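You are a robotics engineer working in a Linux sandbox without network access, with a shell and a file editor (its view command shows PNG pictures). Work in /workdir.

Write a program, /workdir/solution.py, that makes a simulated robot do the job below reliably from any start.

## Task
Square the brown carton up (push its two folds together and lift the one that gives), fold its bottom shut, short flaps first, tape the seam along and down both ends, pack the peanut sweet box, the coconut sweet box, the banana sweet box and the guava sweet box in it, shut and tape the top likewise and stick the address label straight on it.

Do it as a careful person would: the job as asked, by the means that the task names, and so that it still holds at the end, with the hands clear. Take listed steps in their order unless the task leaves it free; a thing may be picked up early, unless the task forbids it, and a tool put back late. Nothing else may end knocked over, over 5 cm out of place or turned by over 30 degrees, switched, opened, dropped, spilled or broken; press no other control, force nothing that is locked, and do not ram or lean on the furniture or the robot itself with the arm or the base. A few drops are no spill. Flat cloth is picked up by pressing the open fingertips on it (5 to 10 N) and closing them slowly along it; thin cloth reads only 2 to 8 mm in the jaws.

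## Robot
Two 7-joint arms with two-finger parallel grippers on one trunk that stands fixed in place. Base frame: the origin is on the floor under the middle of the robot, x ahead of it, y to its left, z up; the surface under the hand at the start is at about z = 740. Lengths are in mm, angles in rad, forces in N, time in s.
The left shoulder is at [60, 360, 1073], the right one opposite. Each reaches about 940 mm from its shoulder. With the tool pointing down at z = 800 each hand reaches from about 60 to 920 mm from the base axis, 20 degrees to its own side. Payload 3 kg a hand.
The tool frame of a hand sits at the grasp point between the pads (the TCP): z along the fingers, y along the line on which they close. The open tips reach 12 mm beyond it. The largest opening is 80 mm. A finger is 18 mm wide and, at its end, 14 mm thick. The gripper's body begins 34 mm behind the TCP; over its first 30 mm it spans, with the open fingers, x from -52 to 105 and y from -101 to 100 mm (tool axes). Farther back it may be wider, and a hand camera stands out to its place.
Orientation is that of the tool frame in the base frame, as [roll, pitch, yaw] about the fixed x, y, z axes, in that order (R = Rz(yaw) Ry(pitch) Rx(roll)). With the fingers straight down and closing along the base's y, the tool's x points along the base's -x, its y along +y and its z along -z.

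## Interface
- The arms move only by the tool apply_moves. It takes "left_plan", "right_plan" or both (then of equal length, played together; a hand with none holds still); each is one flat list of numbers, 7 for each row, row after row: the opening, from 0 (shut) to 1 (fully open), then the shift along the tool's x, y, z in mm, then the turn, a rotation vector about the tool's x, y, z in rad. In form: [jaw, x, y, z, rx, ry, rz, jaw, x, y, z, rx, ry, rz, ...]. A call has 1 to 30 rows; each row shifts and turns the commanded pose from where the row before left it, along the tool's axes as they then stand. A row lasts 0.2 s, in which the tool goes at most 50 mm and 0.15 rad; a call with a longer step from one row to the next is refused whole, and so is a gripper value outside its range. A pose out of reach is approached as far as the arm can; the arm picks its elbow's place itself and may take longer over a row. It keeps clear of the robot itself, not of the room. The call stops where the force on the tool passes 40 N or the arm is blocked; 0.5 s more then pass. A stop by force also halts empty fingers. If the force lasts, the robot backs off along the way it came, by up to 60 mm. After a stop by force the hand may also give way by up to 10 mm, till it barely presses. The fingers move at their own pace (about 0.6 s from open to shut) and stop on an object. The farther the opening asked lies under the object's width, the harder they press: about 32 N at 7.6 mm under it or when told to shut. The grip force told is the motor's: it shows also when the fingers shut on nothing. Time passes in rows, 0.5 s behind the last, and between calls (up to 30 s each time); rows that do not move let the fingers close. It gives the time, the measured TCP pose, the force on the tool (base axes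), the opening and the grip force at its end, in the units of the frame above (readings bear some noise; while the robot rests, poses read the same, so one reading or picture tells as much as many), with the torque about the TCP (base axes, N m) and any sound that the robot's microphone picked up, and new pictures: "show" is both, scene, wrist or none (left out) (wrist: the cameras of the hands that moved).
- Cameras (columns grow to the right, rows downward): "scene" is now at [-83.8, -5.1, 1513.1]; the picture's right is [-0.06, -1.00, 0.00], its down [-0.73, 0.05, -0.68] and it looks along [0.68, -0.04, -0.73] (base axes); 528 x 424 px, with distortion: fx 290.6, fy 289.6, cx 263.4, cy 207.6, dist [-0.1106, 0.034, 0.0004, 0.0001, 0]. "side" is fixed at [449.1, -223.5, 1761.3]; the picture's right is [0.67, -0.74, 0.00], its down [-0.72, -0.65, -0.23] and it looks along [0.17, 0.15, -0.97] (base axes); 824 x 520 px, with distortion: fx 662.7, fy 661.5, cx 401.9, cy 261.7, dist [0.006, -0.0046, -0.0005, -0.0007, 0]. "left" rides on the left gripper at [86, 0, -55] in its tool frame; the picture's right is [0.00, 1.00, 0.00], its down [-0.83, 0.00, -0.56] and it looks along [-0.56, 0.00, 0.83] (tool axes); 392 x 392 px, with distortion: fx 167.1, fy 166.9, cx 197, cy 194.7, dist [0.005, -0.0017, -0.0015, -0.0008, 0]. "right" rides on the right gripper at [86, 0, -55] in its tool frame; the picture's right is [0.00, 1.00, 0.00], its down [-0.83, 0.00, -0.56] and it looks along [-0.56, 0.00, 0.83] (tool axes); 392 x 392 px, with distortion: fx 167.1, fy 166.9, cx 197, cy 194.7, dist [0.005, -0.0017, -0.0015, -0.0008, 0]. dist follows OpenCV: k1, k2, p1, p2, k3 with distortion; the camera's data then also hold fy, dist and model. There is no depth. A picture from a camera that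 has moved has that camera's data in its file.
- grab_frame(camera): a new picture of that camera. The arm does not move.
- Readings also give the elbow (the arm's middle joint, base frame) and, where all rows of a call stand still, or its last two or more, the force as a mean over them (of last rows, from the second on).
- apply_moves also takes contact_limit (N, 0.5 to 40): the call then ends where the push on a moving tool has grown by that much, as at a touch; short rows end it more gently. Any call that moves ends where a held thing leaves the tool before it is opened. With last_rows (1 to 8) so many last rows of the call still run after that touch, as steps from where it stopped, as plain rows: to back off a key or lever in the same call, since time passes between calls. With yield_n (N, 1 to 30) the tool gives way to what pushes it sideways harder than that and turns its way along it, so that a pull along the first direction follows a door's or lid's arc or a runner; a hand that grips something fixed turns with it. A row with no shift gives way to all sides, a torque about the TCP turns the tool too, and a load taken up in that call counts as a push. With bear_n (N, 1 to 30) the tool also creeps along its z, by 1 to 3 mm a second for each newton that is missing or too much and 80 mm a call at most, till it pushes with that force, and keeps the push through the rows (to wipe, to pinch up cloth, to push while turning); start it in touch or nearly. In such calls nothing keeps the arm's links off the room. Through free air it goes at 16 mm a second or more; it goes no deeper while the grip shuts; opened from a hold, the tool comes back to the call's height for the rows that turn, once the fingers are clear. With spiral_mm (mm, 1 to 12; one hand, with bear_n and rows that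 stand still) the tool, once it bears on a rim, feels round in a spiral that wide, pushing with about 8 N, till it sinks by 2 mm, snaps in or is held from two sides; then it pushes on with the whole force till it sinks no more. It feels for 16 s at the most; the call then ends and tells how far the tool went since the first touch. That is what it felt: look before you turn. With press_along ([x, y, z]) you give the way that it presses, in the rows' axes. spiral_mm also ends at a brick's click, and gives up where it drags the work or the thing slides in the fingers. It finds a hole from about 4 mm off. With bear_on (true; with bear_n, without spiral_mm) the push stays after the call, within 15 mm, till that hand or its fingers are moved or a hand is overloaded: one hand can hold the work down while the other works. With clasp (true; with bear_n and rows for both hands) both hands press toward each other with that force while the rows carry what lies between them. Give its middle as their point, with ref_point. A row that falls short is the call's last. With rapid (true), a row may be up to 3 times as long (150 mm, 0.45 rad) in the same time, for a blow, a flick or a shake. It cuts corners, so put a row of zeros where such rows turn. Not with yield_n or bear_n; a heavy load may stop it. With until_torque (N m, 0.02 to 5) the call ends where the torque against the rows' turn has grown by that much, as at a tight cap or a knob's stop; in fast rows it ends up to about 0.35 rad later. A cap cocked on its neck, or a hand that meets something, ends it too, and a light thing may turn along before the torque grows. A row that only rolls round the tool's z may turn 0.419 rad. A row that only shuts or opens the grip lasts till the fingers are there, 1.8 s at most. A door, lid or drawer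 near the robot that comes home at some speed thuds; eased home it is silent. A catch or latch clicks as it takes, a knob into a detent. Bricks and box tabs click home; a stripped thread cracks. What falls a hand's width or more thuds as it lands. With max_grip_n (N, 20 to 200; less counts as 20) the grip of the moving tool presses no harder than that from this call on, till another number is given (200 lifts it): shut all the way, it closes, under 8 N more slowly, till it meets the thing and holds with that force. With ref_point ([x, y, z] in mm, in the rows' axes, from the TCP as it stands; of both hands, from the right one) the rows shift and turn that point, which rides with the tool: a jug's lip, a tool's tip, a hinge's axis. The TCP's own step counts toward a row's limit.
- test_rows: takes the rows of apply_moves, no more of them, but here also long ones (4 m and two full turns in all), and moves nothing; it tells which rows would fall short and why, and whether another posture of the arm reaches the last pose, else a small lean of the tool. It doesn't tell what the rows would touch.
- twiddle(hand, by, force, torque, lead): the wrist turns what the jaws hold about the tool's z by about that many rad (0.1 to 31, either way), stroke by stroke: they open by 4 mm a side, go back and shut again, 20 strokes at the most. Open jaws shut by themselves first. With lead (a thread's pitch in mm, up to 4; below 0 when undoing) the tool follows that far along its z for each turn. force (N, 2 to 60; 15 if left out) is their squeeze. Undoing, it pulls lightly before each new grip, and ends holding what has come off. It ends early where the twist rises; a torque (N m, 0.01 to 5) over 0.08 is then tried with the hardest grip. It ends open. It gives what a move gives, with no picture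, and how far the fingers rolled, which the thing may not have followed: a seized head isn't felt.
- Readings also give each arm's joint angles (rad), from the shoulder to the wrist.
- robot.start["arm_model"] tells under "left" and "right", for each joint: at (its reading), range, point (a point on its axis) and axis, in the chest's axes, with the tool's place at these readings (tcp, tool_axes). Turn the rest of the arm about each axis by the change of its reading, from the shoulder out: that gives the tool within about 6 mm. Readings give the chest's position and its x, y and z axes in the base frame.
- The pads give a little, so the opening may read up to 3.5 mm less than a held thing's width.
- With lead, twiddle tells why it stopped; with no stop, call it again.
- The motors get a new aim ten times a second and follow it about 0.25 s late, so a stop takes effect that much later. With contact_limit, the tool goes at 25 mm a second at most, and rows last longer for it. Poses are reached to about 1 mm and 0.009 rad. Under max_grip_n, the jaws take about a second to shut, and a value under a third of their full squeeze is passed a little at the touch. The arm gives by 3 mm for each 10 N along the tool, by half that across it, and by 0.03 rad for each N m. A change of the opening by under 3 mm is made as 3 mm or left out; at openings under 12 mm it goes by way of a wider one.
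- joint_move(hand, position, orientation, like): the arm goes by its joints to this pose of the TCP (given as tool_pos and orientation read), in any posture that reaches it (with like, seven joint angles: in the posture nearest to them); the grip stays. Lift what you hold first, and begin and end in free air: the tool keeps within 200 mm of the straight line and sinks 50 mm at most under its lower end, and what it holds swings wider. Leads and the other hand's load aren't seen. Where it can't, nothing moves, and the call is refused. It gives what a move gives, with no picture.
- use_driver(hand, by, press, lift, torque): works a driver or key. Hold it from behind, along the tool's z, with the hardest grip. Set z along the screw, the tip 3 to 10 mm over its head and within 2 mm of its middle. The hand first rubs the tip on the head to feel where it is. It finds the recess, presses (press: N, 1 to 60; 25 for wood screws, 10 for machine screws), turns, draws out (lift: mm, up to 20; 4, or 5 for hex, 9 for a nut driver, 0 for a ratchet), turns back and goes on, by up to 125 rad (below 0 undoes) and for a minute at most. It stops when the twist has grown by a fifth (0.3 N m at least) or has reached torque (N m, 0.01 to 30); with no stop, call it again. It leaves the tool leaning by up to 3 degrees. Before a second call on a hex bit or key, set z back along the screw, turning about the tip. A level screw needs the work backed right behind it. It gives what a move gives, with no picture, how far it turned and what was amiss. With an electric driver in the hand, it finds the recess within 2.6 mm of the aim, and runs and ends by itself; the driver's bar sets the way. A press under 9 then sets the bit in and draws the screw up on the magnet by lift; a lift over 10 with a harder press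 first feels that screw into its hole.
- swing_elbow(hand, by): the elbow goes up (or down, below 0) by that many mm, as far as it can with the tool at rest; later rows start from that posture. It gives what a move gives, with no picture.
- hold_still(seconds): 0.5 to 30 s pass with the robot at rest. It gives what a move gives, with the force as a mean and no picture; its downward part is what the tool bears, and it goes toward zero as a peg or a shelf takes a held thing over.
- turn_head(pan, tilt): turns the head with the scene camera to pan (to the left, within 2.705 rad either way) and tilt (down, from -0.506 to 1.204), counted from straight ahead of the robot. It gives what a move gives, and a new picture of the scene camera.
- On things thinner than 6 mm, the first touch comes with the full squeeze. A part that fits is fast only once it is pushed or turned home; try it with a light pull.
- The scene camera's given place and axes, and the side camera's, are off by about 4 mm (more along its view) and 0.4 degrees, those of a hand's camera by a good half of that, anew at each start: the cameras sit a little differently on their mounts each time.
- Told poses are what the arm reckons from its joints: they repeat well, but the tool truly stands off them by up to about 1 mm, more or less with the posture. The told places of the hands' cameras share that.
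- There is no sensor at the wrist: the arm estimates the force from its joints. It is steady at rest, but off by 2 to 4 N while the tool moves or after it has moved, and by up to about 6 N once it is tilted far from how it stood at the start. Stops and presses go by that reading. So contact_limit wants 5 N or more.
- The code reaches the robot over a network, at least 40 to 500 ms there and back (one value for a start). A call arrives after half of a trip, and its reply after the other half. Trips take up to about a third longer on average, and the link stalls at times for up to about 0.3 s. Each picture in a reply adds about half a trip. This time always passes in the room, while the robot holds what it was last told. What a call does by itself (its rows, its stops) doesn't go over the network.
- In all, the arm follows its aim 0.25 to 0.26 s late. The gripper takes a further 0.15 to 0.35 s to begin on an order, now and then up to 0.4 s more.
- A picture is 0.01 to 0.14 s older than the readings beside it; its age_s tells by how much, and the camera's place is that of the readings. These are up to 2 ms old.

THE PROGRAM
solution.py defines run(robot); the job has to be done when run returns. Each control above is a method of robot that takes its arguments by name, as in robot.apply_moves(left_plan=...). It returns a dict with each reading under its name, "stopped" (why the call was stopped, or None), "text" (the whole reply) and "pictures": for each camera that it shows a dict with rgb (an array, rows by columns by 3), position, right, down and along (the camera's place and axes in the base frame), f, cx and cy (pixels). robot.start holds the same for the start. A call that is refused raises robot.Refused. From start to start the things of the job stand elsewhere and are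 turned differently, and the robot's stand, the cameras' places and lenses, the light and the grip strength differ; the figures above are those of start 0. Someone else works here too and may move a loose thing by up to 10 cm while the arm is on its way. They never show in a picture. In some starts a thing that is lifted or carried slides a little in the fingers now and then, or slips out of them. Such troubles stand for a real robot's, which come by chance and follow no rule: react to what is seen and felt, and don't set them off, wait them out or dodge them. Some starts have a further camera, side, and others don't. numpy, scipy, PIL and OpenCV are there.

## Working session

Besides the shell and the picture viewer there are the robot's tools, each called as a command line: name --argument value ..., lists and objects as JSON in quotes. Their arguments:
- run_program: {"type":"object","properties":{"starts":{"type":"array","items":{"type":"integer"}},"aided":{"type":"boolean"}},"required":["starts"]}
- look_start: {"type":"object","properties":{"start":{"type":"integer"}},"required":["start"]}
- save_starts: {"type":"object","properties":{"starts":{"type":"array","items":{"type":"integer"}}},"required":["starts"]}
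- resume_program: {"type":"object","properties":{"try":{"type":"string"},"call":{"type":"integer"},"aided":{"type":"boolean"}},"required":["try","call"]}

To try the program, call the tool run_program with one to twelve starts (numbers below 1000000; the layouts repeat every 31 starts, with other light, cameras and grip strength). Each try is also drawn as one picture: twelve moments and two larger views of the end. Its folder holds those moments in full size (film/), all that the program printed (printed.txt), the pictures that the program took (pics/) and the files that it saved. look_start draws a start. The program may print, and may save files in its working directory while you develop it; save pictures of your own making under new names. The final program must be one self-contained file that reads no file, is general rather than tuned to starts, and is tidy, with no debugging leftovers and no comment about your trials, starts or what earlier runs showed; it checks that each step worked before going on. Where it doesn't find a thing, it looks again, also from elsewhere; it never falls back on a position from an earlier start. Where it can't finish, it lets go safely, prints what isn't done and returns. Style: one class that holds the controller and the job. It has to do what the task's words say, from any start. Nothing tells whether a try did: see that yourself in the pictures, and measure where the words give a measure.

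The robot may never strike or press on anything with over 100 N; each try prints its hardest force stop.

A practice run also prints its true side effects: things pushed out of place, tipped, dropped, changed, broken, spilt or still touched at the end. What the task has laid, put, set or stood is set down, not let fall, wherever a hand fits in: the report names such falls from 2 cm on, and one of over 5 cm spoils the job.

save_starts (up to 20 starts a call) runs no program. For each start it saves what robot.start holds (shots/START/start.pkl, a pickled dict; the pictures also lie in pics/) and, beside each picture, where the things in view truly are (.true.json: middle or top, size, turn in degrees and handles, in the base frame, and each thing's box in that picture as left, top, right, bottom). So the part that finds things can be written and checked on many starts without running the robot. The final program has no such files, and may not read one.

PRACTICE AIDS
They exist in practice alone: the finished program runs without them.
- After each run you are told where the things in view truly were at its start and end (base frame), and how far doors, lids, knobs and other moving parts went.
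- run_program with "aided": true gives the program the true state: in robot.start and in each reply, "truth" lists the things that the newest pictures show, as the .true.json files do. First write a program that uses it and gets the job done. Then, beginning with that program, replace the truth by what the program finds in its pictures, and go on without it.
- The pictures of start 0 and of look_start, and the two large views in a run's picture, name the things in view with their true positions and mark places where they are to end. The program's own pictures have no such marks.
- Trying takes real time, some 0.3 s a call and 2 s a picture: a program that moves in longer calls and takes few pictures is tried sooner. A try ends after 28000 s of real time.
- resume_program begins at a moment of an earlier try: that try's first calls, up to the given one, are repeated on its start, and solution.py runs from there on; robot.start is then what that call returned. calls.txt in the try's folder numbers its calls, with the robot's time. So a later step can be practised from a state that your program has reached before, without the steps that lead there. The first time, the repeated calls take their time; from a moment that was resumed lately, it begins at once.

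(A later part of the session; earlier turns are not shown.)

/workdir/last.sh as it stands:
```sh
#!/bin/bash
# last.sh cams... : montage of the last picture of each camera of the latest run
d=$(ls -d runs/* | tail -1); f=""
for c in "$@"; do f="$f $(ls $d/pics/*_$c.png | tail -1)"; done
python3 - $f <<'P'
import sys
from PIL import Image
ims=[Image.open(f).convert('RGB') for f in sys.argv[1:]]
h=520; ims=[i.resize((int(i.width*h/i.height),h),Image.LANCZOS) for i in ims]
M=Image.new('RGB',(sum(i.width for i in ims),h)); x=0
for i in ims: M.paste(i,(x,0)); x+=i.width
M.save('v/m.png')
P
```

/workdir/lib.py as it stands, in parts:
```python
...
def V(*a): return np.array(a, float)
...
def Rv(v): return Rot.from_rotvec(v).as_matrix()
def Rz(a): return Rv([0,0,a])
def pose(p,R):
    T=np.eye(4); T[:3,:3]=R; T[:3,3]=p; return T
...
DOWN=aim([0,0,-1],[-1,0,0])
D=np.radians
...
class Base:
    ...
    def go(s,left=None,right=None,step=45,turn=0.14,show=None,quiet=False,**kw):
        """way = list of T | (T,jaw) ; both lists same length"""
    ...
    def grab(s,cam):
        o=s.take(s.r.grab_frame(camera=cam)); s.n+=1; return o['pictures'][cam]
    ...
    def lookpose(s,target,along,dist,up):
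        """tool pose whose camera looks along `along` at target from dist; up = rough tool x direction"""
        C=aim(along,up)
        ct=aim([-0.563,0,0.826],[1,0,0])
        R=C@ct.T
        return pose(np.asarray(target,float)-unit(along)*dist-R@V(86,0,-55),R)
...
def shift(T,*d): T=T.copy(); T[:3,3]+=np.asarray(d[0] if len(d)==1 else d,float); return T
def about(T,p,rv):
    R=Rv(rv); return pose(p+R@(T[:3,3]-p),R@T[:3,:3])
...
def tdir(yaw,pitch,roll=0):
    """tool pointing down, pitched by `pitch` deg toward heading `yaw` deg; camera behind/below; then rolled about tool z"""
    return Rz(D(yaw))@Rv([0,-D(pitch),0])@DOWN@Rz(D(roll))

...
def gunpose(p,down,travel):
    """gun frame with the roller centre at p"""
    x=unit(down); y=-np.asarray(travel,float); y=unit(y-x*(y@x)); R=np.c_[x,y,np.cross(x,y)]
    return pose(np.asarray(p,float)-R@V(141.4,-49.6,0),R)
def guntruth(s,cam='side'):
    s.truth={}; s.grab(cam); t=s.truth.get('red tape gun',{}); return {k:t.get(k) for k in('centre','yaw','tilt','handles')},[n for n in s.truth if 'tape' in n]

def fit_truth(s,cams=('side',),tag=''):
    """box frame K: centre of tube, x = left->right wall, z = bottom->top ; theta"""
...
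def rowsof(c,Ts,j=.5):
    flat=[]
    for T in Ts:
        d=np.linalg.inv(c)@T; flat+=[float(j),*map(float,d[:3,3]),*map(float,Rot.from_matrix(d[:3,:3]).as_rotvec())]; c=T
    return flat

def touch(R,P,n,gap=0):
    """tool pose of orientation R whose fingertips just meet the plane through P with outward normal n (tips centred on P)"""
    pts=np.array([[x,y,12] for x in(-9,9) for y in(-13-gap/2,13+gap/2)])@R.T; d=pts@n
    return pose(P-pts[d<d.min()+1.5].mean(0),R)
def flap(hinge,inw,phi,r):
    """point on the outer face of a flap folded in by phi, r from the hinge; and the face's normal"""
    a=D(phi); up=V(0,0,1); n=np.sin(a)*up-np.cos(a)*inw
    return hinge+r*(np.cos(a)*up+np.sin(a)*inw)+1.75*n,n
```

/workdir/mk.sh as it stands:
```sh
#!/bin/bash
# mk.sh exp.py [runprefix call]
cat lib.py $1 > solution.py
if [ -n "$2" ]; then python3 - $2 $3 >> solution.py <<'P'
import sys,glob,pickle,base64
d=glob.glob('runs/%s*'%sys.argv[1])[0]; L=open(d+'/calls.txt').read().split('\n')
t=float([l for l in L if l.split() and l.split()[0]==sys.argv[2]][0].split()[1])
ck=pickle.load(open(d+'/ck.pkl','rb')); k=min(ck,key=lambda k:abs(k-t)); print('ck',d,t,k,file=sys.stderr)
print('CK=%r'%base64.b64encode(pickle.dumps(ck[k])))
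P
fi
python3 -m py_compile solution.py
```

View /workdir/v/m.png

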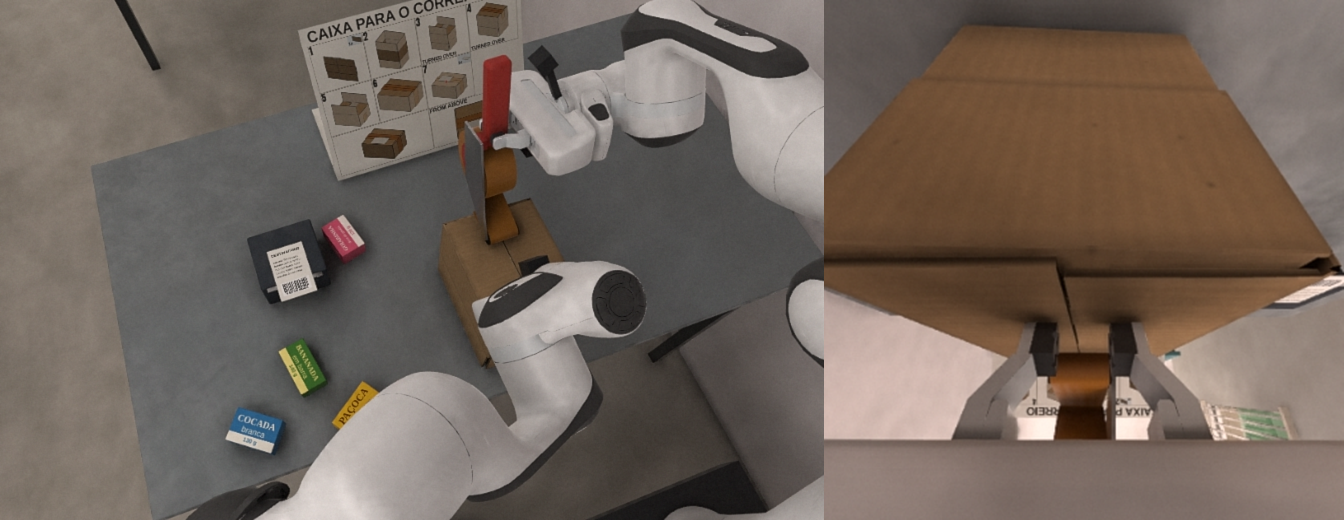

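```bash
cd /workdir
tail -3 runs/048_start22/calls.txt
cat > exp/e41.py <<'E'

def run(robot):
    s=Base(robot); q=dict(quiet=True); up=V(0,0,1); sg={'left':1,'right':-1}; cams=('side','scene')
    K,th=fit_truth(s,tag='start'); c=K[:3,3]; ew=V(0,1,0); el=V(1,0,0)
    rel=pose([-40,-12,0],tdir(0,0)); L=s.cmd['left']
    G=lambda p,ga:gunpose(p,[-np.sin(D(ga)),0,-np.cos(D(ga))],[-np.cos(D(ga)),0,np.sin(D(ga))])@Tz@rel
    Tz=about(np.eye(4),V(-40,-12,0),[0,0,-D(3)])
    s.go(left=[shift(L,0,0,40),shift(L,0,250,80)],**q); fit_truth(s,cams=cams,tag='left off')
    s.go(right=[G(c+V(40,0,54+9.3),12),G(c+V(-20,0,54+9.3),0)],step=8); fit_truth(s,cams=cams,tag='mid')
    o=s.go(right=[G(c+V(-100,0,54+9.3),-30)],step=8); fit_truth(s,cams=cams,tag='end'); print(o['text']); print(guntruth(s))
    s.go(right=[G(c+V(-108.5-11*np.sin(a),0,54+10*np.cos(a)),-30-30*a/D(90)) for a in D(np.arange(0,91,15))],step=4); fit_truth(s,cams=cams,tag='corner')
    s.go(right=[G(c+V(-108.5-9,0,0),-65)],step=4); fit_truth(s,cams=cams,tag='down'); print(guntruth(s))
    s.go(right=[G(c+V(-108.5-40,0,0),-65)],step=4); fit_truth(s,cams=cams,tag='off')
    s.go(right=[G(c+V(-108.5-40,-150,50),-65),G(c+V(0,-200,100),0)]); fit_truth(s,cams=cams,tag='away')
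    s.go(left=s.lookpose(c+V(-20,0,50),[.3,-.5,-.8],220,[-1,0,0])); s.grab('left')
E
./mk.sh exp/e41.py 048 251
```

```text
249 342.7 s grab_frame
250 342.9 s grab_frame
251 343.0 s grab_frameck runs/048_start22 343.0 342.4
```

resume_program --try "048_start22" --call 251 --aided true

```text
start 22: the program ran to its end; ended at 368 s after 26 calls; force stops 0; side effects: parcel gun is still touched; picture: runs/049_start22/film.png
truly, at the start (base frame, mm): brown carton middle [556.0, -105.0, 742.0], turned -90.0 degrees; peanut sweet box middle [448.0, 73.0, 759.0], turned -55.0 degrees; brown carton inside top [512.0, -105.0, 818.0], turned -90.0 degrees; coconut sweet box middle [478.0, 246.0, 757.0], turned -126.0 degrees; banana sweet box middle [556.0, 143.0, 755.0], turned -169.0 degrees; guava sweet box middle [770.0, 1.0, 758.0], turned 15.0 degrees; address label middle [713.0, 110.0, 815.0], turned -90.0 degrees; brown carton back top flap middle [644.0, -256.0, 751.0], turned to 0.0 degrees (shut 90.0, open 0.0); brown carton back wall middle [555.0, -255.0, 751.0], turned to 178.0 degrees (shut 90.0, open 0.0); label feeder middle [746.0, 110.0, 777.0], turned -90.0 degrees; brown carton back bottom flap middle [466.0, -255.0, 751.0], turned to 0.0 degrees (shut 90.0, open 0.0); brown carton front top flap middle [645.0, -106.0, 742.0], turned to 0.0 degrees (shut 90.0, open 0.0); brown carton left top flap middle [641.0, -76.0, 748.0], turned to 0.0 degrees (shut 90.0, open 0.0); brown carton left wall middle [556.0, -75.0, 748.0], turned to 2.0 degrees (shut 90.0, open 0.0); brown carton front bottom flap middle [467.0, -105.0, 742.0], turned to 0.0 degrees (shut 90.0, open 0.0); red tape gun middle [614.0, -566.0, 769.0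], turned 10.0 degrees
truly, at the end (base frame, mm): brown carton middle [556.0, -152.0, 866.0], turned -179.0 degrees; peanut sweet box middle [448.0, 73.0, 759.0], turned -55.0 degrees; brown carton inside top [557.0, -229.0, 911.0], turned -179.0 degrees; coconut sweet box middle [478.0, 246.0, 757.0], turned -126.0 degrees; banana sweet box middle [556.0, 143.0, 755.0], turned -169.0 degrees; guava sweet box middle [770.0, 1.0, 758.0], turned 15.0 degrees; address label middle [713.0, 110.0, 815.0], turned -90.0 degrees; red tape gun middle [329.0, -232.0, 974.0], turned 0.0 degrees; brown carton right wall middle [447.0, -231.0, 866.0], turned to 87.5 degrees (shut 90.0, open 0.0); brown carton right bottom flap middle [485.0, -232.0, 913.0], turned to 90.0 degrees (shut 90.0, open 0.0); brown carton front bottom flap middle [556.0, -191.0, 917.0], turned to 90.3 degrees (shut 90.0, open 0.0); brown carton right top flap middle [447.0, -231.0, 781.0], turned to 0.0 degrees (shut 90.0, open 0.0); brown carton back bottom flap middle [551.0, -268.0, 917.0], turned to 90.3 degrees (shut 90.0, open 0.0); brown carton left bottom flap middle [622.0, -227.0, 913.0], turned to 90.0 degrees (shut 90.0, open 0.0); brown carton back wall middle [552.0, -306.0, 866.0], turned to 92.5 degrees (shut 90.0, open 0.0); brown carton front top flap middle [556.0, -153.0, 778.0], turned to 0.5 degrees (shut 90.0, open 0.0)
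truly, parts that move: brown carton back top flap turns from 90 (shut) to 0 (open) degrees: 0 at the start, 0 to 0 on the way, 0 at the end; brown carton back wall turns from 90 (shut) to 0 (open) degrees: 178 at the start, 92.4 to 178 on the way, 92.5 at the end; brown carton back bottom flap turns from 90 (shut) to 0 (open) degrees: 0 at the start, 0 to 90.3 on the way, 90.3 at the end; brown carton front top flap turns from 90 (shut) to 0 (open) degrees: 0 at the start, 0 to 0.6 on the way, 0.5 at the end; brown carton left top flap turns from 90 (shut) to 0 (open) degrees: 0 at the start, 0 to 0 on the way, 0 at the end; brown carton left wall turns from 90 (shut) to 0 (open) degrees: 2 at the start, 2 to 87.6 on the way, 87.5 at the end; brown carton front bottom flap turns from 90 (shut) to 0 (open) degrees: 0 at the start, 0 to 90.3 on the way, 90.3 at the end; brown carton right bottom flap turns from 90 (shut) to 0 (open) degrees: 89.5 at the start, 89.5 to 90 on the way, 90 at the end
   NOTE heard snap, rip, rip
  #8 t=355 r p=[ 395.8 -231.5 1106. ] err=[-0.  -1.9  0.7] rot=0.8 F=[-0.7  0.3 -4.1] gap=21.8 g=35.9 q=[-0.32 -0.35  0.04  2.75  1.37  1.78  0.26]
 == end c=[ 554. -229.  866.] x=[-1.   -0.02  0.  ] z=[-0.  0. -1.] th=87.5 kB=90 fB=90 ft=0 lB=90 rB=90 rt=0 Fl [ 0.8  0.8 -0.8] Fr [-0.7  0.3 -4.1]
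t: 354.8
left_tool_pos: [498.9, 25.9, 1008.1]
left_orientation: [-3.141, 0.437, 3.141]
left_contact_force: [0.8, 0.8, -0.8]
left_wrist_torque: [-0.02, 0.25, -0.03]
left_finger_gap: 24.2
left_grip_force: 0.1
left_joint angles: [0.536, -0.023, 0.14, 2.372, -0.56, 0.511, 1.129]
left_elbow: [117.9, 312.0, 1390.9]
right_tool_pos: [395.8, -231.5, 1106.0]
right_orientation: [1.568, -1.112, -3.134]
right_contact_force: [-0.7, 0.3, -4.1]
right_wrist_torque: [0.15, 0.29, 0.0]
right_finger_gap: 21.8
right_grip_force: 35.9
right_joint angles: [-0.323, -0.354, 0.044, 2.751, 1.37, 1.775, 0.264]
right_elbow: [31.0, -345.8, 1398.2]
right joints allow a turn about the tool's z of: [1.745, -3.84]
chest position: [0.0, -0.0, 1072.9]
chest axes: [[1.0, 0.0, -0.0001], [0.0, 1.0, 0.0], [0.0001, 0.0, 1.0]]
head pan, tilt: [0.054, 0.846]
heard: snap, rip, rip
({'centre': [428.0, -232.0, 1079.0], 'yaw': 0.0, 'tilt': 90, 'handles': [[371.0, -232.0, 1155.0]]}, ['red tape gun'])
   MY IK FAILS right 0.046 [-0.468 -0.5    0.086  3.017  1.262  1.82  -0.446]
  #13 t=363 r p=[ 295.7 -232.5 1044. ] err=[-0.4 -2.9  0.6] rot=0.6 F=[-1.5 -0.9 -4.7] gap=21.8 g=36.2 q=[-0.7  -0.51  0.31  3.03  1.28  1.93 -0.47]
 == corner c=[ 554. -229.  866.] x=[-1.   -0.02  0.  ] z=[-0.  0. -1.] th=87.5 kB=90 fB=90 ft=0 lB=90 rB=90 rt=0 Fl [ 1.   1.  -1.2] Fr [-1.5 -0.9 -4.7]
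   MY IK FAILS right 0.033 [-0.946 -0.242  0.608  3.016  1.274  1.805 -0.816]
  #16 t=368 r p=[ 286.9 -231.7  977.7] err=[-1.  -2.1  0.9] rot=0.6 F=[-1.3 -0.9 -4.5] gap=21.8 g=36.4 q=[-0.76 -0.22  0.4   3.02  1.24  1.76 -0.79]
 == down c=[ 554. -229.  866.] x=[-1.   -0.02  0.  ] z=[-0.  0. -1.] th=87.5 kB=90 fB=90 ft=0 lB=90 rB=90 rt=0 Fl [ 0.4  1.3 -0.9] Fr [-1.3 -0.9 -4.5]
({'centre': [329.0, -232.0, 974.0], 'yaw': 0.0, 'tilt': 90, 'handles': [[239.0, -232.0, 1004.0]]}, ['red tape gun'])
   MY IK FAILS right 0.142 [-0.964 -0.347  0.591  3.017  1.239  1.867 -0.838]
   UNREACHABLE right hand would fall short: row 7, 8 (row 7: the arm would meet the robot's body; short by 4.0 mm and 0.0 rad; no clear posture reaches the last pose from here; it does with the tool turned by [-0.07, 0.0, 0.244] rad about the base axes)
```

```bash
cd /workdir && head -12 runs/049_start22/printed.txt | cut -c1-220; ./last.sh side scene
```

```text
 == start c=[ 554. -230.  866.] x=[-1.   -0.02  0.  ] z=[-0.  0. -1.] th=87.5 kB=90 fB=90 lB=90 rB=90 rt=0 Fl [0.6 0.7 7.1] Fr [-1.1 -0.3 -2. ]
   NOTE heard rip
 == left off c=[ 554. -229.  866.] x=[-1.   -0.02  0.  ] z=[-0.  0. -1.] th=87.5 kB=90 fB=90 ft=1 lB=90 rB=90 Fl [ 1.4 -0.6 -1.9] Fr [-1.   0.1 -1.7]
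  #5 t=349 r p=[ 571.4 -230.5 1110.5] err=[-0.1 -0.9 -0.3] rot=0.6 F=[-1.  -0.1 -5.6] gap=21.8 g=36.0 q=[-0.29  0.13  0.12  2.2   1.44  1.69  0.86]
 == mid c=[ 554. -229.  866.] x=[-1.   -0.02 -0.  ] z=[-0.  0. -1.] th=87.5 kB=90 fB=90 ft=1 lB=90 rB=90 Fl [ 0.5  0.5 -1.6] Fr [-1.  -0.1 -5.6]
   NOTE heard snap, rip, rip
  #8 t=355 r p=[ 395.8 -231.5 1106. ] err=[-0.  -1.9  0.7] rot=0.8 F=[-0.7  0.3 -4.1] gap=21.8 g=35.9 q=[-0.32 -0.35  0.04  2.75  1.37  1.78  0.26]
 == end c=[ 554. -229.  866.] x=[-1.   -0.02  0.  ] z=[-0.  0. -1.] th=87.5 kB=90 fB=90 ft=0 lB=90 rB=90 rt=0 Fl [ 0.8  0.8 -0.8] Fr [-0.7  0.3 -4.1]
t: 354.8
left_tool_pos: [498.9, 25.9, 1008.1]
left_orientation: [-3.141, 0.437, 3.141]
left_contact_force: [0.8, 0.8, -0.8]
```

View /workdir/v/m.png

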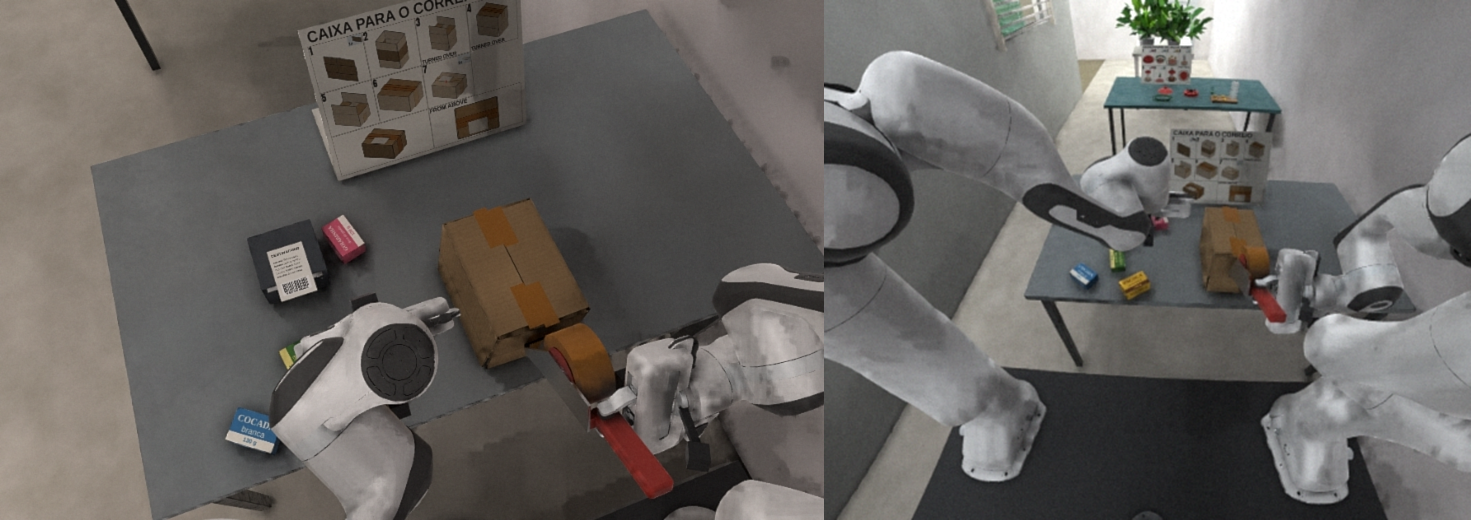

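```bash
cd /workdir
python3 - <<'E'
import json,glob,numpy as np
for i in range(31):
    T={}
    for f in glob.glob(f'shots/{i}/pics/*.true.json'):
        d=json.load(open(f)); d=d['things'] if isinstance(d,dict) else d
        for t in d: T[t['name']]=t
    g=lambda n:(tuple(int(v) for v in T[n]['centre'][:2])+(int(T[n]['yaw']),)) if n in T else None
    c=g('brown carton'); a=np.radians(c[2]); m=(int(c[0]+75*np.cos(a)),int(c[1]+75*np.sin(a)))
    print(i,'mid',m,c[2],'gun',g('red tape gun'),'lab',g('address label'),'box',*[g(n+' sweet box')[:2] for n in('peanut','coconut','banana','guava')])
E
```

```text
0 mid (642, -278) -86 gun None lab (759, 62, -97) box (723, 244) (566, 120) (637, -10) (772, -51)Traceback (most recent call last):
  File "<stdin>", line 8, in <module>
TypeError: 'NoneType' object is not subscriptable
```

View /workdir/v/lay0.png

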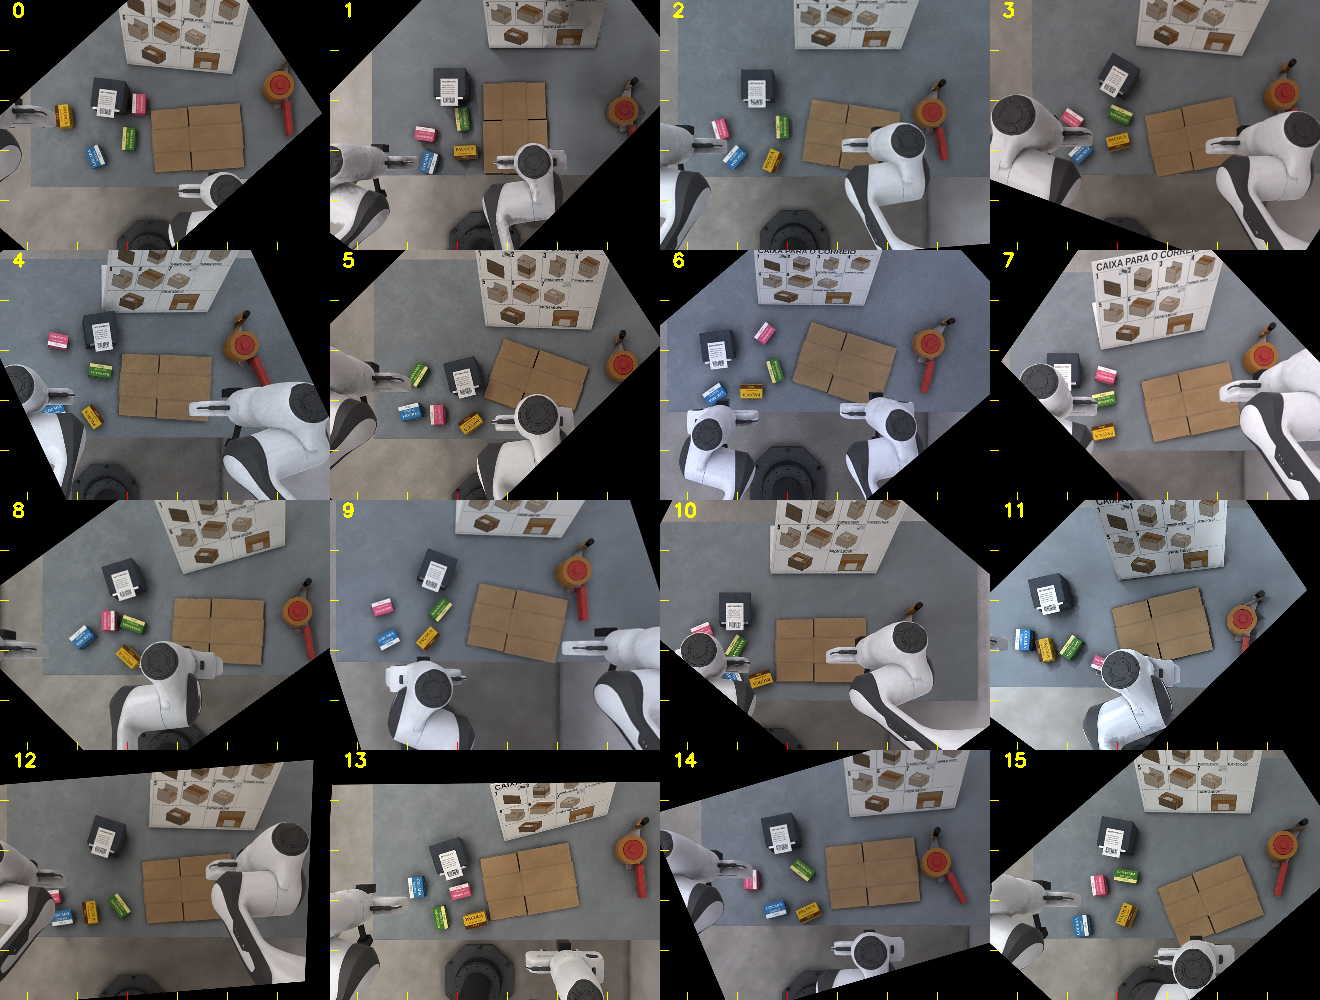

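View /workdir/v/lay1.png

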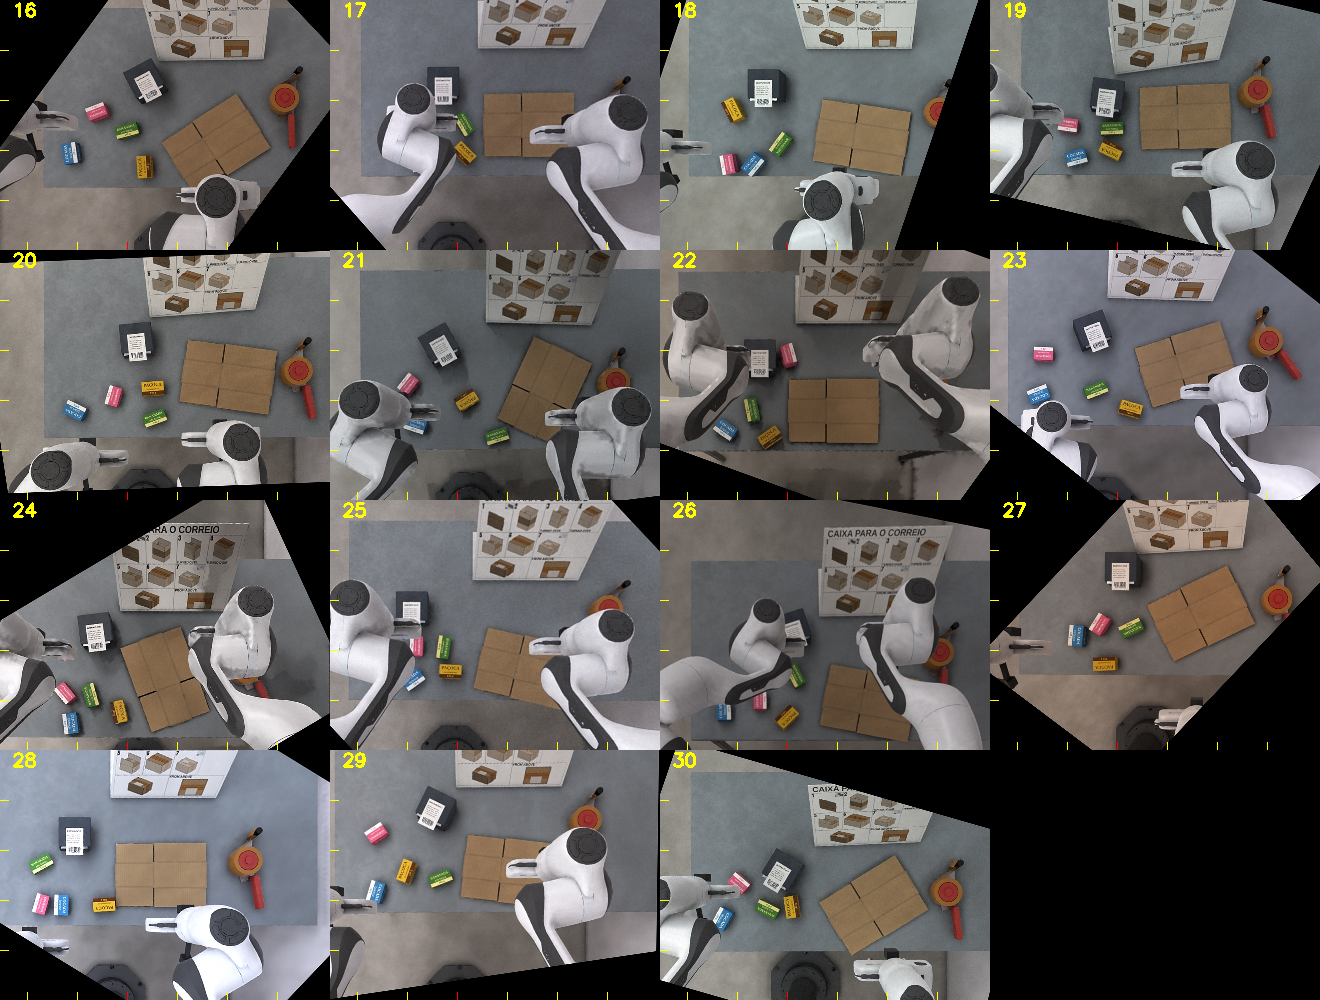

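```bash
cd /workdir
cat > exp/e42.py <<'E'

def run(robot):
    import re
    s=Base(robot); up=V(0,0,1)
    s.go(left=pose([400,420,1050],DOWN),right=pose([600,-560,950],tdir(10,0)),quiet=True)
    for pitch in(0,22,-22):
      rel=pose([-40,-12,0],tdir(0,0))@pose([0,0,0],Rv([0,D(pitch),0]))
      for top in(919,845):
        print('pitch',pitch,'top',top)
        for psi in(-90,-70,-50,-30):
            line=''
            for cx in(520,580,640,690):
              for cy in(-130,-230):
                t=-V(np.cos(D(psi)),np.sin(D(psi)),0); c=V(cx,cy,top)
                G=lambda a,h,ga:gunpose(c+a*t+h*up,np.sin(D(ga))*t-np.cos(D(ga))*up,np.cos(D(ga))*t+np.sin(D(ga))*up)@rel
                way=[gunpose([660,-520,950],Rz(D(-90))@(-t),t)@rel if False else gunpose([640,-520,950],np.cross(t,up)*-1,t)@rel,G(-170,40,15),G(-140,-50,15),G(-120,-50,15),G(-120,12,15),G(0,12,0),G(120,12,-35),G(120,-50,-50),G(140,-50,-50),G(140,60,-35),G(0,80,0)]
                tx=robot.test_rows(right_plan=rowsof(s.cmd['right'],way))['text']
                m=re.search(r'row (\d+): ([^;]*);',tx)
                line+=' %-9s'%('ok' if 'fall short' not in tx else m[1]+':'+m[2].split()[-1][:6])
            print(psi,line)
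E
./mk.sh exp/e42.py; python3 - <<'E'
exec(open('/workdir/lib.py').read())
t=V(0,1,0);up=V(0,0,1)
print(gunpose([640,-520,950],np.cross(t,up)*-1,t)); print(gunpose([640,-520,950],[0,-1,0],[-1,0,0]))
E
```

```text
[[  -1.     0.    -0.   781.4]
 [  -0.    -1.     0.  -569.6]
 [  -0.     0.     1.   950. ]
 [   0.     0.     0.     1. ]]
[[   0.     1.     0.   689.6]
 [  -1.     0.     0.  -378.6]
 [   0.    -0.     1.   950. ]
 [   0.     0.     0.     1. ]]
```

```bash
cd /workdir && cat > exp/e42.py <<'E'

def run(robot):
    import re
    s=Base(robot); up=V(0,0,1)
    s.go(left=pose([400,420,1050],DOWN),right=pose([600,-560,950],tdir(10,0)),quiet=True)
    for flip,pitch in((0,0),(0,22),(0,-22),(1,0),(1,22),(1,-22)):
      rel=pose([-40,-12,0],tdir(0,pitch)@Rz(np.pi*flip))
      if flip: s.go(right=[pose([600,-560,950],tdir(10,0,a)) for a in((90,179) if pitch==0 else (179,))],quiet=False)
      for top in(919,845):
        print('flip',flip,'pitch',pitch,'top',top)
        for psi in(-90,-60,-35):
            line=''
            for cx in(520,580,640):
              for cy in(-130,-230):
                t=-V(np.cos(D(psi)),np.sin(D(psi)),0); c=V(cx,cy,top)
                G=lambda a,h,ga:gunpose(c+a*t+h*up,np.sin(D(ga))*t-np.cos(D(ga))*up,np.cos(D(ga))*t+np.sin(D(ga))*up)@rel
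                way=[pose([600,-500,1000],Rz(D(a)))@rel for a in((-40,-90) if not flip else (-40,-90,psi-90))]+[G(-170,40,15),G(-140,-50,15),G(-120,-50,15),G(-120,12,15),G(0,12,0),G(120,12,-35),G(120,-50,-50),G(140,-50,-50),G(140,60,-35),G(0,80,0)]
                tx=robot.test_rows(right_plan=rowsof(s.cmd['right'],way))['text']
                m=re.search(r'row (\d+): ([^;]*);',tx)
                line+=' %-9s'%('ok' if 'fall short' not in tx else str(int(m[1])-2-flip)+':'+m[2].split()[-1][:6])
            print(psi,line)
E
./mk.sh exp/e42.py
```

```text
(no output)
```

run_program --starts '[22]' --aided false

```text
start 22: the program ran to its end; ended at 29 s after 224 calls; force stops 0; side effects: none; picture: runs/050_start22/film.png
truly, at the start (base frame, mm): brown carton middle [556.0, -105.0, 742.0], turned -90.0 degrees; peanut sweet box middle [448.0, 73.0, 759.0], turned -55.0 degrees; brown carton inside top [512.0, -105.0, 818.0], turned -90.0 degrees; coconut sweet box middle [478.0, 246.0, 757.0], turned -126.0 degrees; banana sweet box middle [556.0, 143.0, 755.0], turned -169.0 degrees; guava sweet box middle [770.0, 1.0, 758.0], turned 15.0 degrees; address label middle [713.0, 110.0, 815.0], turned -90.0 degrees; brown carton back top flap middle [644.0, -256.0, 751.0], turned to 0.0 degrees (shut 90.0, open 0.0); brown carton back wall middle [555.0, -255.0, 751.0], turned to 178.0 degrees (shut 90.0, open 0.0); label feeder middle [746.0, 110.0, 777.0], turned -90.0 degrees; brown carton back bottom flap middle [466.0, -255.0, 751.0], turned to 0.0 degrees (shut 90.0, open 0.0); brown carton front top flap middle [645.0, -106.0, 742.0], turned to 0.0 degrees (shut 90.0, open 0.0); brown carton left top flap middle [641.0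, -76.0, 748.0], turned to 0.0 degrees (shut 90.0, open 0.0); brown carton left wall middle [556.0, -75.0, 748.0], turned to 2.0 degrees (shut 90.0, open 0.0); brown carton front bottom flap middle [467.0, -105.0, 742.0], turned to 0.0 degrees (shut 90.0, open 0.0); red tape gun middle [614.0, -566.0, 769.0], turned 10.0 degrees
truly, at the end (base frame, mm): brown carton middle [556.0, -105.0, 742.0], turned -90.0 degrees; peanut sweet box middle [448.0, 73.0, 759.0], turned -55.0 degrees; brown carton inside top [512.0, -105.0, 818.0], turned -90.0 degrees; coconut sweet box middle [478.0, 246.0, 757.0], turned -126.0 degrees; banana sweet box middle [556.0, 143.0, 755.0], turned -169.0 degrees; guava sweet box middle [770.0, 1.0, 758.0], turned 15.0 degrees; address label middle [713.0, 110.0, 815.0], turned -90.0 degrees; red tape gun middle [614.0, -566.0, 769.0], turned 10.0 degrees; brown carton right top flap middle [640.0, -286.0, 744.0], turned to -0.0 degrees (shut 90.0, open 0.0); brown carton right wall middle [555.0, -286.0, 744.0], turned to 2.0 degrees (shut 90.0, open 0.0); brown carton back top flap middle [644.0, -256.0, 751.0], turned to 0.0 degrees (shut 90.0, open 0.0); brown carton back wall middle [555.0, -255.0, 751.0], turned to 178.0 degrees (shut 90.0, open 0.0); brown carton right bottom flap middle [470.0, -285.0, 744.0], turned to -0.0 degrees (shut 90.0, open 0.0); brown carton back bottom flap middle [466.0, -255.0, 751.0], turned to 0.0 degrees (shut 90.0, open 0.0)
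truly, parts that move: brown carton back top flap turns from 90 (shut) to 0 (open) degrees: 0 at the start, 0 to 0 on the way, 0 at the end; brown carton back wall turns from 90 (shut) to 0 (open) degrees: 178 at the start, 178 to 178 on the way, 178 at the end; brown carton back bottom flap turns from 90 (shut) to 0 (open) degrees: 0 at the start, 0 to 0 on the way, 0 at the end; brown carton front top flap turns from 90 (shut) to 0 (open) degrees: 0 at the start, 0 to 0 on the way, 0 at the end; brown carton left top flap turns from 90 (shut) to 0 (open) degrees: 0 at the start, 0 to 0 on the way, 0 at the end; brown carton left wall turns from 90 (shut) to 0 (open) degrees: 2 at the start, 2 to 2 on the way, 2 at the end; brown carton front bottom flap turns from 90 (shut) to 0 (open) degrees: 0 at the start, 0 to 0 on the way, 0 at the end; brown carton right top flap turns from 90 (shut) to 0 (open) degrees: -0 at the start, -0 to -0 on the way, -0 at the end
    ok        ok       
-35  ok        7:body    7:body    7:should  7:body    7:should 
flip 0 pitch 22 top 845
-90  3:should  8:should  6:should  8:should  6:should  8:should 
-60  6:body    7:body    ok        7:body    ok        ok       
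-35  7:should  7:should  7:body    7:should  7:should  7:should 
flip 0 pitch -22 top 919
-90  ok        ok        ok        ok        ok        ok       
-60  ok        ok        ok        ok        ok        ok       
-35  ok        ok        ok        ok        ok        ok       
flip 0 pitch -22 top 845
-90  ok        ok        ok        ok        ok        ok       
-60  ok        ok        ok        ok        ok        ok       
-35  ok        ok        ok        ok        ok        ok       
  #2 t=18 r p=[ 598.9 -560.6  949.8] err=[-1.1 -0.6 -0.2] rot=0.2 F=[ 0.5  0.2 -0.2] gap=80.0 g=0.1 q=[ 0.83  0.7  -1.3   2.05  0.8   1.04  2.07]
flip 1 pitch 0 top 919
-90  -2:should -2:should -2:should -2:should -2:should -2:should
-60  -2:should -2:should -2:should -2:should -2:should -2:should
-35  -2:should -2:should -2:should -2:should -2:should -2:should
flip 1 pitch 0 top 845
-90  -2:should -2:should -2:should -2:should -2:should -2:should
-60  -2:should -2:should -2:should -2:should -2:should -2:should
-35  -2:should -2:should -2:should -2:should -2:should -2:should
  #3 t=23 r p=[ 599.8 -559.6  949.8] err=[-0.2  0.4 -0.2] rot=0.2 F=[-0.1  0.1 -0.5] gap=80.0 g=0.1 q=[ 0.83  0.7  -1.3   2.05  0.8   1.04  2.07]
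flip 1 pitch 22 top 919
-90  -2:should -2:should -2:should -2:should -2:should -2:should
-60  -2:should -2:should -2:should -2:should -2:should -2:should
-35  -2:should -2:should -2:should -2:should -2:should -2:should
flip 1 pitch 22 top 845
-90  -2:should -2:should -2:should -2:should -2:should -2:should
-60  -2:should -2:should -2:should -2:should -2:should -2:should
-35  -2:should -2:should -2:should -2:should -2:should -2:should
  #4 t=26 r p=[ 599.8 -559.7  949.8] err=[-0.2  0.3 -0.2] rot=0.2 F=[-0.1  0.2 -0.5] gap=80.0 g=0.0 q=[ 0.83  0.7  -1.3   2.05  0.8   1.04  2.07]
flip 1 pitch -22 top 919
-90  -2:should -2:should -2:should -2:should -2:should -2:should
-60  -2:should -2:should -2:should -2:should -2:should -2:should
-35  -2:should -2:should -2:should -2:should -2:should -2:should
flip 1 pitch -22 top 845
-90  -2:should -2:should -2:should -2:should -2:should -2:should
-60  -2:should -2:should -2:should -2:should -2:should -2:should
-35  -2:should -2:should -2:should -2:should -2:should -2:should
```

```bash
cd /workdir && head -24 runs/050_start22/printed.txt
```

```text
flip 0 pitch 0 top 919
-90  1:should  5:should  1:should  4:should  1:should  2:should 
-60  5:should  6:should  6:should  6:should  6:should  6:should 
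-35  6:should  7:body    8:should  ok        ok        ok       
flip 0 pitch 0 top 845
-90  1:should  5:should  1:should  5:should  1:should  4:should 
-60  5:should  6:should  6:should  6:should  6:should  6:should 
-35  9:should  9:body    ok        ok        ok        ok       
flip 0 pitch 22 top 919
-90  6:should  8:should  6:should  8:should  6:should  7:should 
-60  7:body    7:body    ok        8:body    ok        ok       
-35  ok        7:body    7:body    7:should  7:body    7:should 
flip 0 pitch 22 top 845
-90  3:should  8:should  6:should  8:should  6:should  8:should 
-60  6:body    7:body    ok        7:body    ok        ok       
-35  7:should  7:should  7:body    7:should  7:should  7:should 
flip 0 pitch -22 top 919
-90  ok        ok        ok        ok        ok        ok       
-60  ok        ok        ok        ok        ok        ok       
-35  ok        ok        ok        ok        ok        ok       
flip 0 pitch -22 top 845
-90  ok        ok        ok        ok        ok        ok       
-60  ok        ok        ok        ok        ok        ok       
-35  ok        ok        ok        ok        ok        ok       
```

```bash
cd /workdir && python3 - <<'E'
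s=open('exp/e42.py').read()
s=s.replace("((0,0),(0,22),(0,-22),(1,0),(1,22),(1,-22))","((0,-8),(0,-15),(1,0),(1,22),(1,-15))").replace("(-40,-90,psi-90)","(60,120,270+psi)").replace("for top in(919,845)","for top in(919,845)").replace("for psi in(-90,-60,-35)","for psi in(-90,-70)").replace("print('flip',flip,'pitch',pitch,'top',top)","pass").replace("print(psi,line)","print(flip,pitch,top,psi,line)").replace("%-9s","%-5s").replace("[:6]","[:3]").replace("quiet=False","quiet=True")
open('exp/e42.py','w').write(s)
E
./mk.sh exp/e42.py
```

```text
(no output)
```

run_program --starts '[22]' --aided true

```text
start 22: the program ran to its end; ended at 20 s after 128 calls; force stops 0; side effects: none; picture: runs/051_start22/film.png
truly, at the start (base frame, mm): brown carton middle [556.0, -105.0, 742.0], turned -90.0 degrees; peanut sweet box middle [448.0, 73.0, 759.0], turned -55.0 degrees; brown carton inside top [512.0, -105.0, 818.0], turned -90.0 degrees; coconut sweet box middle [478.0, 246.0, 757.0], turned -126.0 degrees; banana sweet box middle [556.0, 143.0, 755.0], turned -169.0 degrees; guava sweet box middle [770.0, 1.0, 758.0], turned 15.0 degrees; address label middle [713.0, 110.0, 815.0], turned -90.0 degrees; brown carton back top flap middle [644.0, -256.0, 751.0], turned to 0.0 degrees (shut 90.0, open 0.0); brown carton back wall middle [555.0, -255.0, 751.0], turned to 178.0 degrees (shut 90.0, open 0.0); label feeder middle [746.0, 110.0, 777.0], turned -90.0 degrees; brown carton back bottom flap middle [466.0, -255.0, 751.0], turned to 0.0 degrees (shut 90.0, open 0.0); brown carton front top flap middle [645.0, -106.0, 742.0], turned to 0.0 degrees (shut 90.0, open 0.0); brown carton left top flap middle [641.0, -76.0,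 748.0], turned to 0.0 degrees (shut 90.0, open 0.0); brown carton left wall middle [556.0, -75.0, 748.0], turned to 2.0 degrees (shut 90.0, open 0.0); brown carton front bottom flap middle [467.0, -105.0, 742.0], turned to 0.0 degrees (shut 90.0, open 0.0); red tape gun middle [614.0, -566.0, 769.0], turned 10.0 degrees
truly, at the end (base frame, mm): brown carton middle [556.0, -105.0, 742.0], turned -90.0 degrees; peanut sweet box middle [448.0, 73.0, 759.0], turned -55.0 degrees; brown carton inside top [512.0, -105.0, 818.0], turned -90.0 degrees; coconut sweet box middle [478.0, 246.0, 757.0], turned -126.0 degrees; banana sweet box middle [556.0, 143.0, 755.0], turned -169.0 degrees; guava sweet box middle [770.0, 1.0, 758.0], turned 15.0 degrees; address label middle [713.0, 110.0, 815.0], turned -90.0 degrees; red tape gun middle [614.0, -566.0, 769.0], turned 10.0 degrees; brown carton right top flap middle [640.0, -286.0, 744.0], turned to -0.0 degrees (shut 90.0, open 0.0); brown carton right wall middle [555.0, -286.0, 744.0], turned to 2.0 degrees (shut 90.0, open 0.0); brown carton back top flap middle [644.0, -256.0, 751.0], turned to 0.0 degrees (shut 90.0, open 0.0); brown carton back wall middle [555.0, -255.0, 751.0], turned to 178.0 degrees (shut 90.0, open 0.0); brown carton right bottom flap middle [470.0, -285.0, 744.0], turned to -0.0 degrees (shut 90.0, open 0.0); brown carton back bottom flap middle [466.0, -255.0, 751.0], turned to 0.0 degrees (shut 90.0, open 0.0)
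truly, parts that move: brown carton back top flap turns from 90 (shut) to 0 (open) degrees: 0 at the start, 0 to 0 on the way, 0 at the end; brown carton back wall turns from 90 (shut) to 0 (open) degrees: 178 at the start, 178 to 178 on the way, 178 at the end; brown carton back bottom flap turns from 90 (shut) to 0 (open) degrees: 0 at the start, 0 to 0 on the way, 0 at the end; brown carton front top flap turns from 90 (shut) to 0 (open) degrees: 0 at the start, 0 to 0 on the way, 0 at the end; brown carton left top flap turns from 90 (shut) to 0 (open) degrees: 0 at the start, 0 to 0 on the way, 0 at the end; brown carton left wall turns from 90 (shut) to 0 (open) degrees: 2 at the start, 2 to 2 on the way, 2 at the end; brown carton front bottom flap turns from 90 (shut) to 0 (open) degrees: 0 at the start, 0 to 0 on the way, 0 at the end; brown carton right top flap turns from 90 (shut) to 0 (open) degrees: -0 at the start, -0 to -0 on the way, -0 at the end
0 -8 919 -90  1:sho 5:sho 1:sho 4:sho 1:sho 4:sho
0 -8 919 -70  5:sho 6:sho 5:sho 6:sho 5:sho 6:sho
0 -8 845 -90  8:sho 10:sho 10:sho 9:sho 8:sho 9:sho
0 -8 845 -70  9:sho 9:sho 9:sho 9:sho 9:sho 9:sho
0 -15 919 -90  1:sho 9:sho 1:sho 9:sho 1:sho 9:sho
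0 -15 919 -70  9:sho 9:sho 9:sho 9:sho 9:sho 9:sho
0 -15 845 -90  ok    ok    ok    ok    ok    ok   
0 -15 845 -70  ok    ok    ok    ok    ok    ok   
1 0 919 -90  1:sho 3:sho 1:sho 3:sho 1:sho 2:sho
1 0 919 -70  5:sho 6:sho 5:sho 6:sho 5:sho 6:sho
1 0 845 -90  1:sho 3:sho 1:sho 5:sho 1:sho 5:sho
1 0 845 -70  5:sho 6:sho 5:sho 6:sho 5:sho 6:sho
1 22 919 -90  ok    ok    ok    ok    ok    ok   
1 22 919 -70  ok    ok    ok    ok    ok    ok   
1 22 845 -90  3:sho 8:sho 6:sho 10:sho ok    8:sho
1 22 845 -70  ok    7:bod ok    ok    ok    ok   
1 -15 919 -90  1:sho 2:sho 1:sho 5:sho 1:sho 5:sho
1 -15 919 -70  5:sho 6:sho 5:sho 6:sho 5:sho 6:sho
1 -15 845 -90  1:sho 2:sho 1:sho 5:sho 1:sho 1:sho
1 -15 845 -70  5:sho 6:sho 6:sho 5:sho 6:sho 6:sho
```

```bash
cd /workdir && python3 - <<'E'
import pickle
o=pickle.load(open('shots/22/start.pkl','rb'))
for h in('left','right'):
    m=o['arm_model'][h]; print(h,m['range']); print(m['at']); print(m['point']); print(m['axis'])
print(o['chest position'])
import numpy as np
for i in range(31):
    o=pickle.load(open(f'shots/{i}/start.pkl','rb')); print(i,o['chest position'],np.round(o['chest axes'][0],3),o['head pan, tilt'],np.round(o['arm_model']['right']['point'][1]),end=' | ') if i%4==0 else None
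E
```

```text
left [[-2.86234, 2.86234], [-1.72788, 1.72788], [-2.86234, 2.86234], [0.10472, 3.03687], [-2.86234, 2.86234], [-0.57596, 3.12414], [-3.64774, 2.07694]]
[0.16371, 0.12427, 0.07802, 2.11255, -0.01222, 0.90513, 0.24819]
[[60.0, 360.0, 0.0], [60.0, 360.0, 0.0], [98.7, 353.6, 313.6], [178.1, 334.0, 303.4], [520.5, 248.1, 131.1], [520.5, 248.1, 131.1], [605.8, 226.4, 24.1]]
[[0.0, 0.0, -1.0], [0.163, 0.9866, 0.0], [-0.1224, 0.0202, -0.9923], [0.2387, 0.971, -0.0097], [-0.7623, 0.1936, 0.6176], [0.2461, 0.9692, 0.0], [-0.0001, 0.0, 1.0]]
right [[-2.86234, 2.86234], [-1.72788, 1.72788], [-2.86234, 2.86234], [0.10472, 3.03687], [-2.86234, 2.86234], [-0.57596, 3.12414], [-3.64774, 2.07694]]
[0.0946, 0.10612, 0.03526, 2.08183, -0.00489, 0.95417, 0.13282]
[[60.0, -360.0, 0.0], [60.0, -360.0, 0.0], [93.3, -356.8, 314.2], [174.7, -346.2, 305.5], [532.5, -298.9, 150.6], [532.5, -298.9, 150.6], [619.7, -287.4, 43.5]]
[[0.0, 0.0, 1.0], [-0.0944, 0.9955, 0.0], [0.1055, 0.01, 0.9944], [-0.1293, 0.9916, 0.0037], [0.8085, 0.1076, -0.5786], [-0.1321, 0.9912, -0.0002], [-0.0004, -0.0003, -1.0]]
[-0.1, -0.0, 1072.9]
0 [0.1, -0.0, 1073.1] [ 1. -0.  0.] [-0.065, 0.824] [  60. -360.    0.] | 4 [0.1, -0.1, 1072.9] [ 1. -0.  0.] [0.035, 0.894] [  60. -360.    0.] | 8 [0.0, -0.2, 1073.1] [ 1. -0.  0.] [-0.19, 0.812] [  60. -360.    0.] | 12 [-0.1, -0.0, 1072.9] [ 1. -0.  0.] [-0.003, 0.798] [  60. -360.    0.] | 16 [-0.0, 0.1, 1072.9] [1. 0. 0.] [-0.127, 0.909] [  60. -360.    0.] | 20 [0.1, 0.1, 1072.9] [ 1. -0.  0.] [-0.044, 0.806] [  60. -360.    0.] | 24 [-0.2, -0.0, 1073.1] [1. 0. 0.] [-0.089, 0.925] [  60. -360.    0.] | 28 [0.1, 0.0, 1073.0] [ 1. -0.  0.] [0.096, 0.771] [  60. -360.    0.] | 
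```

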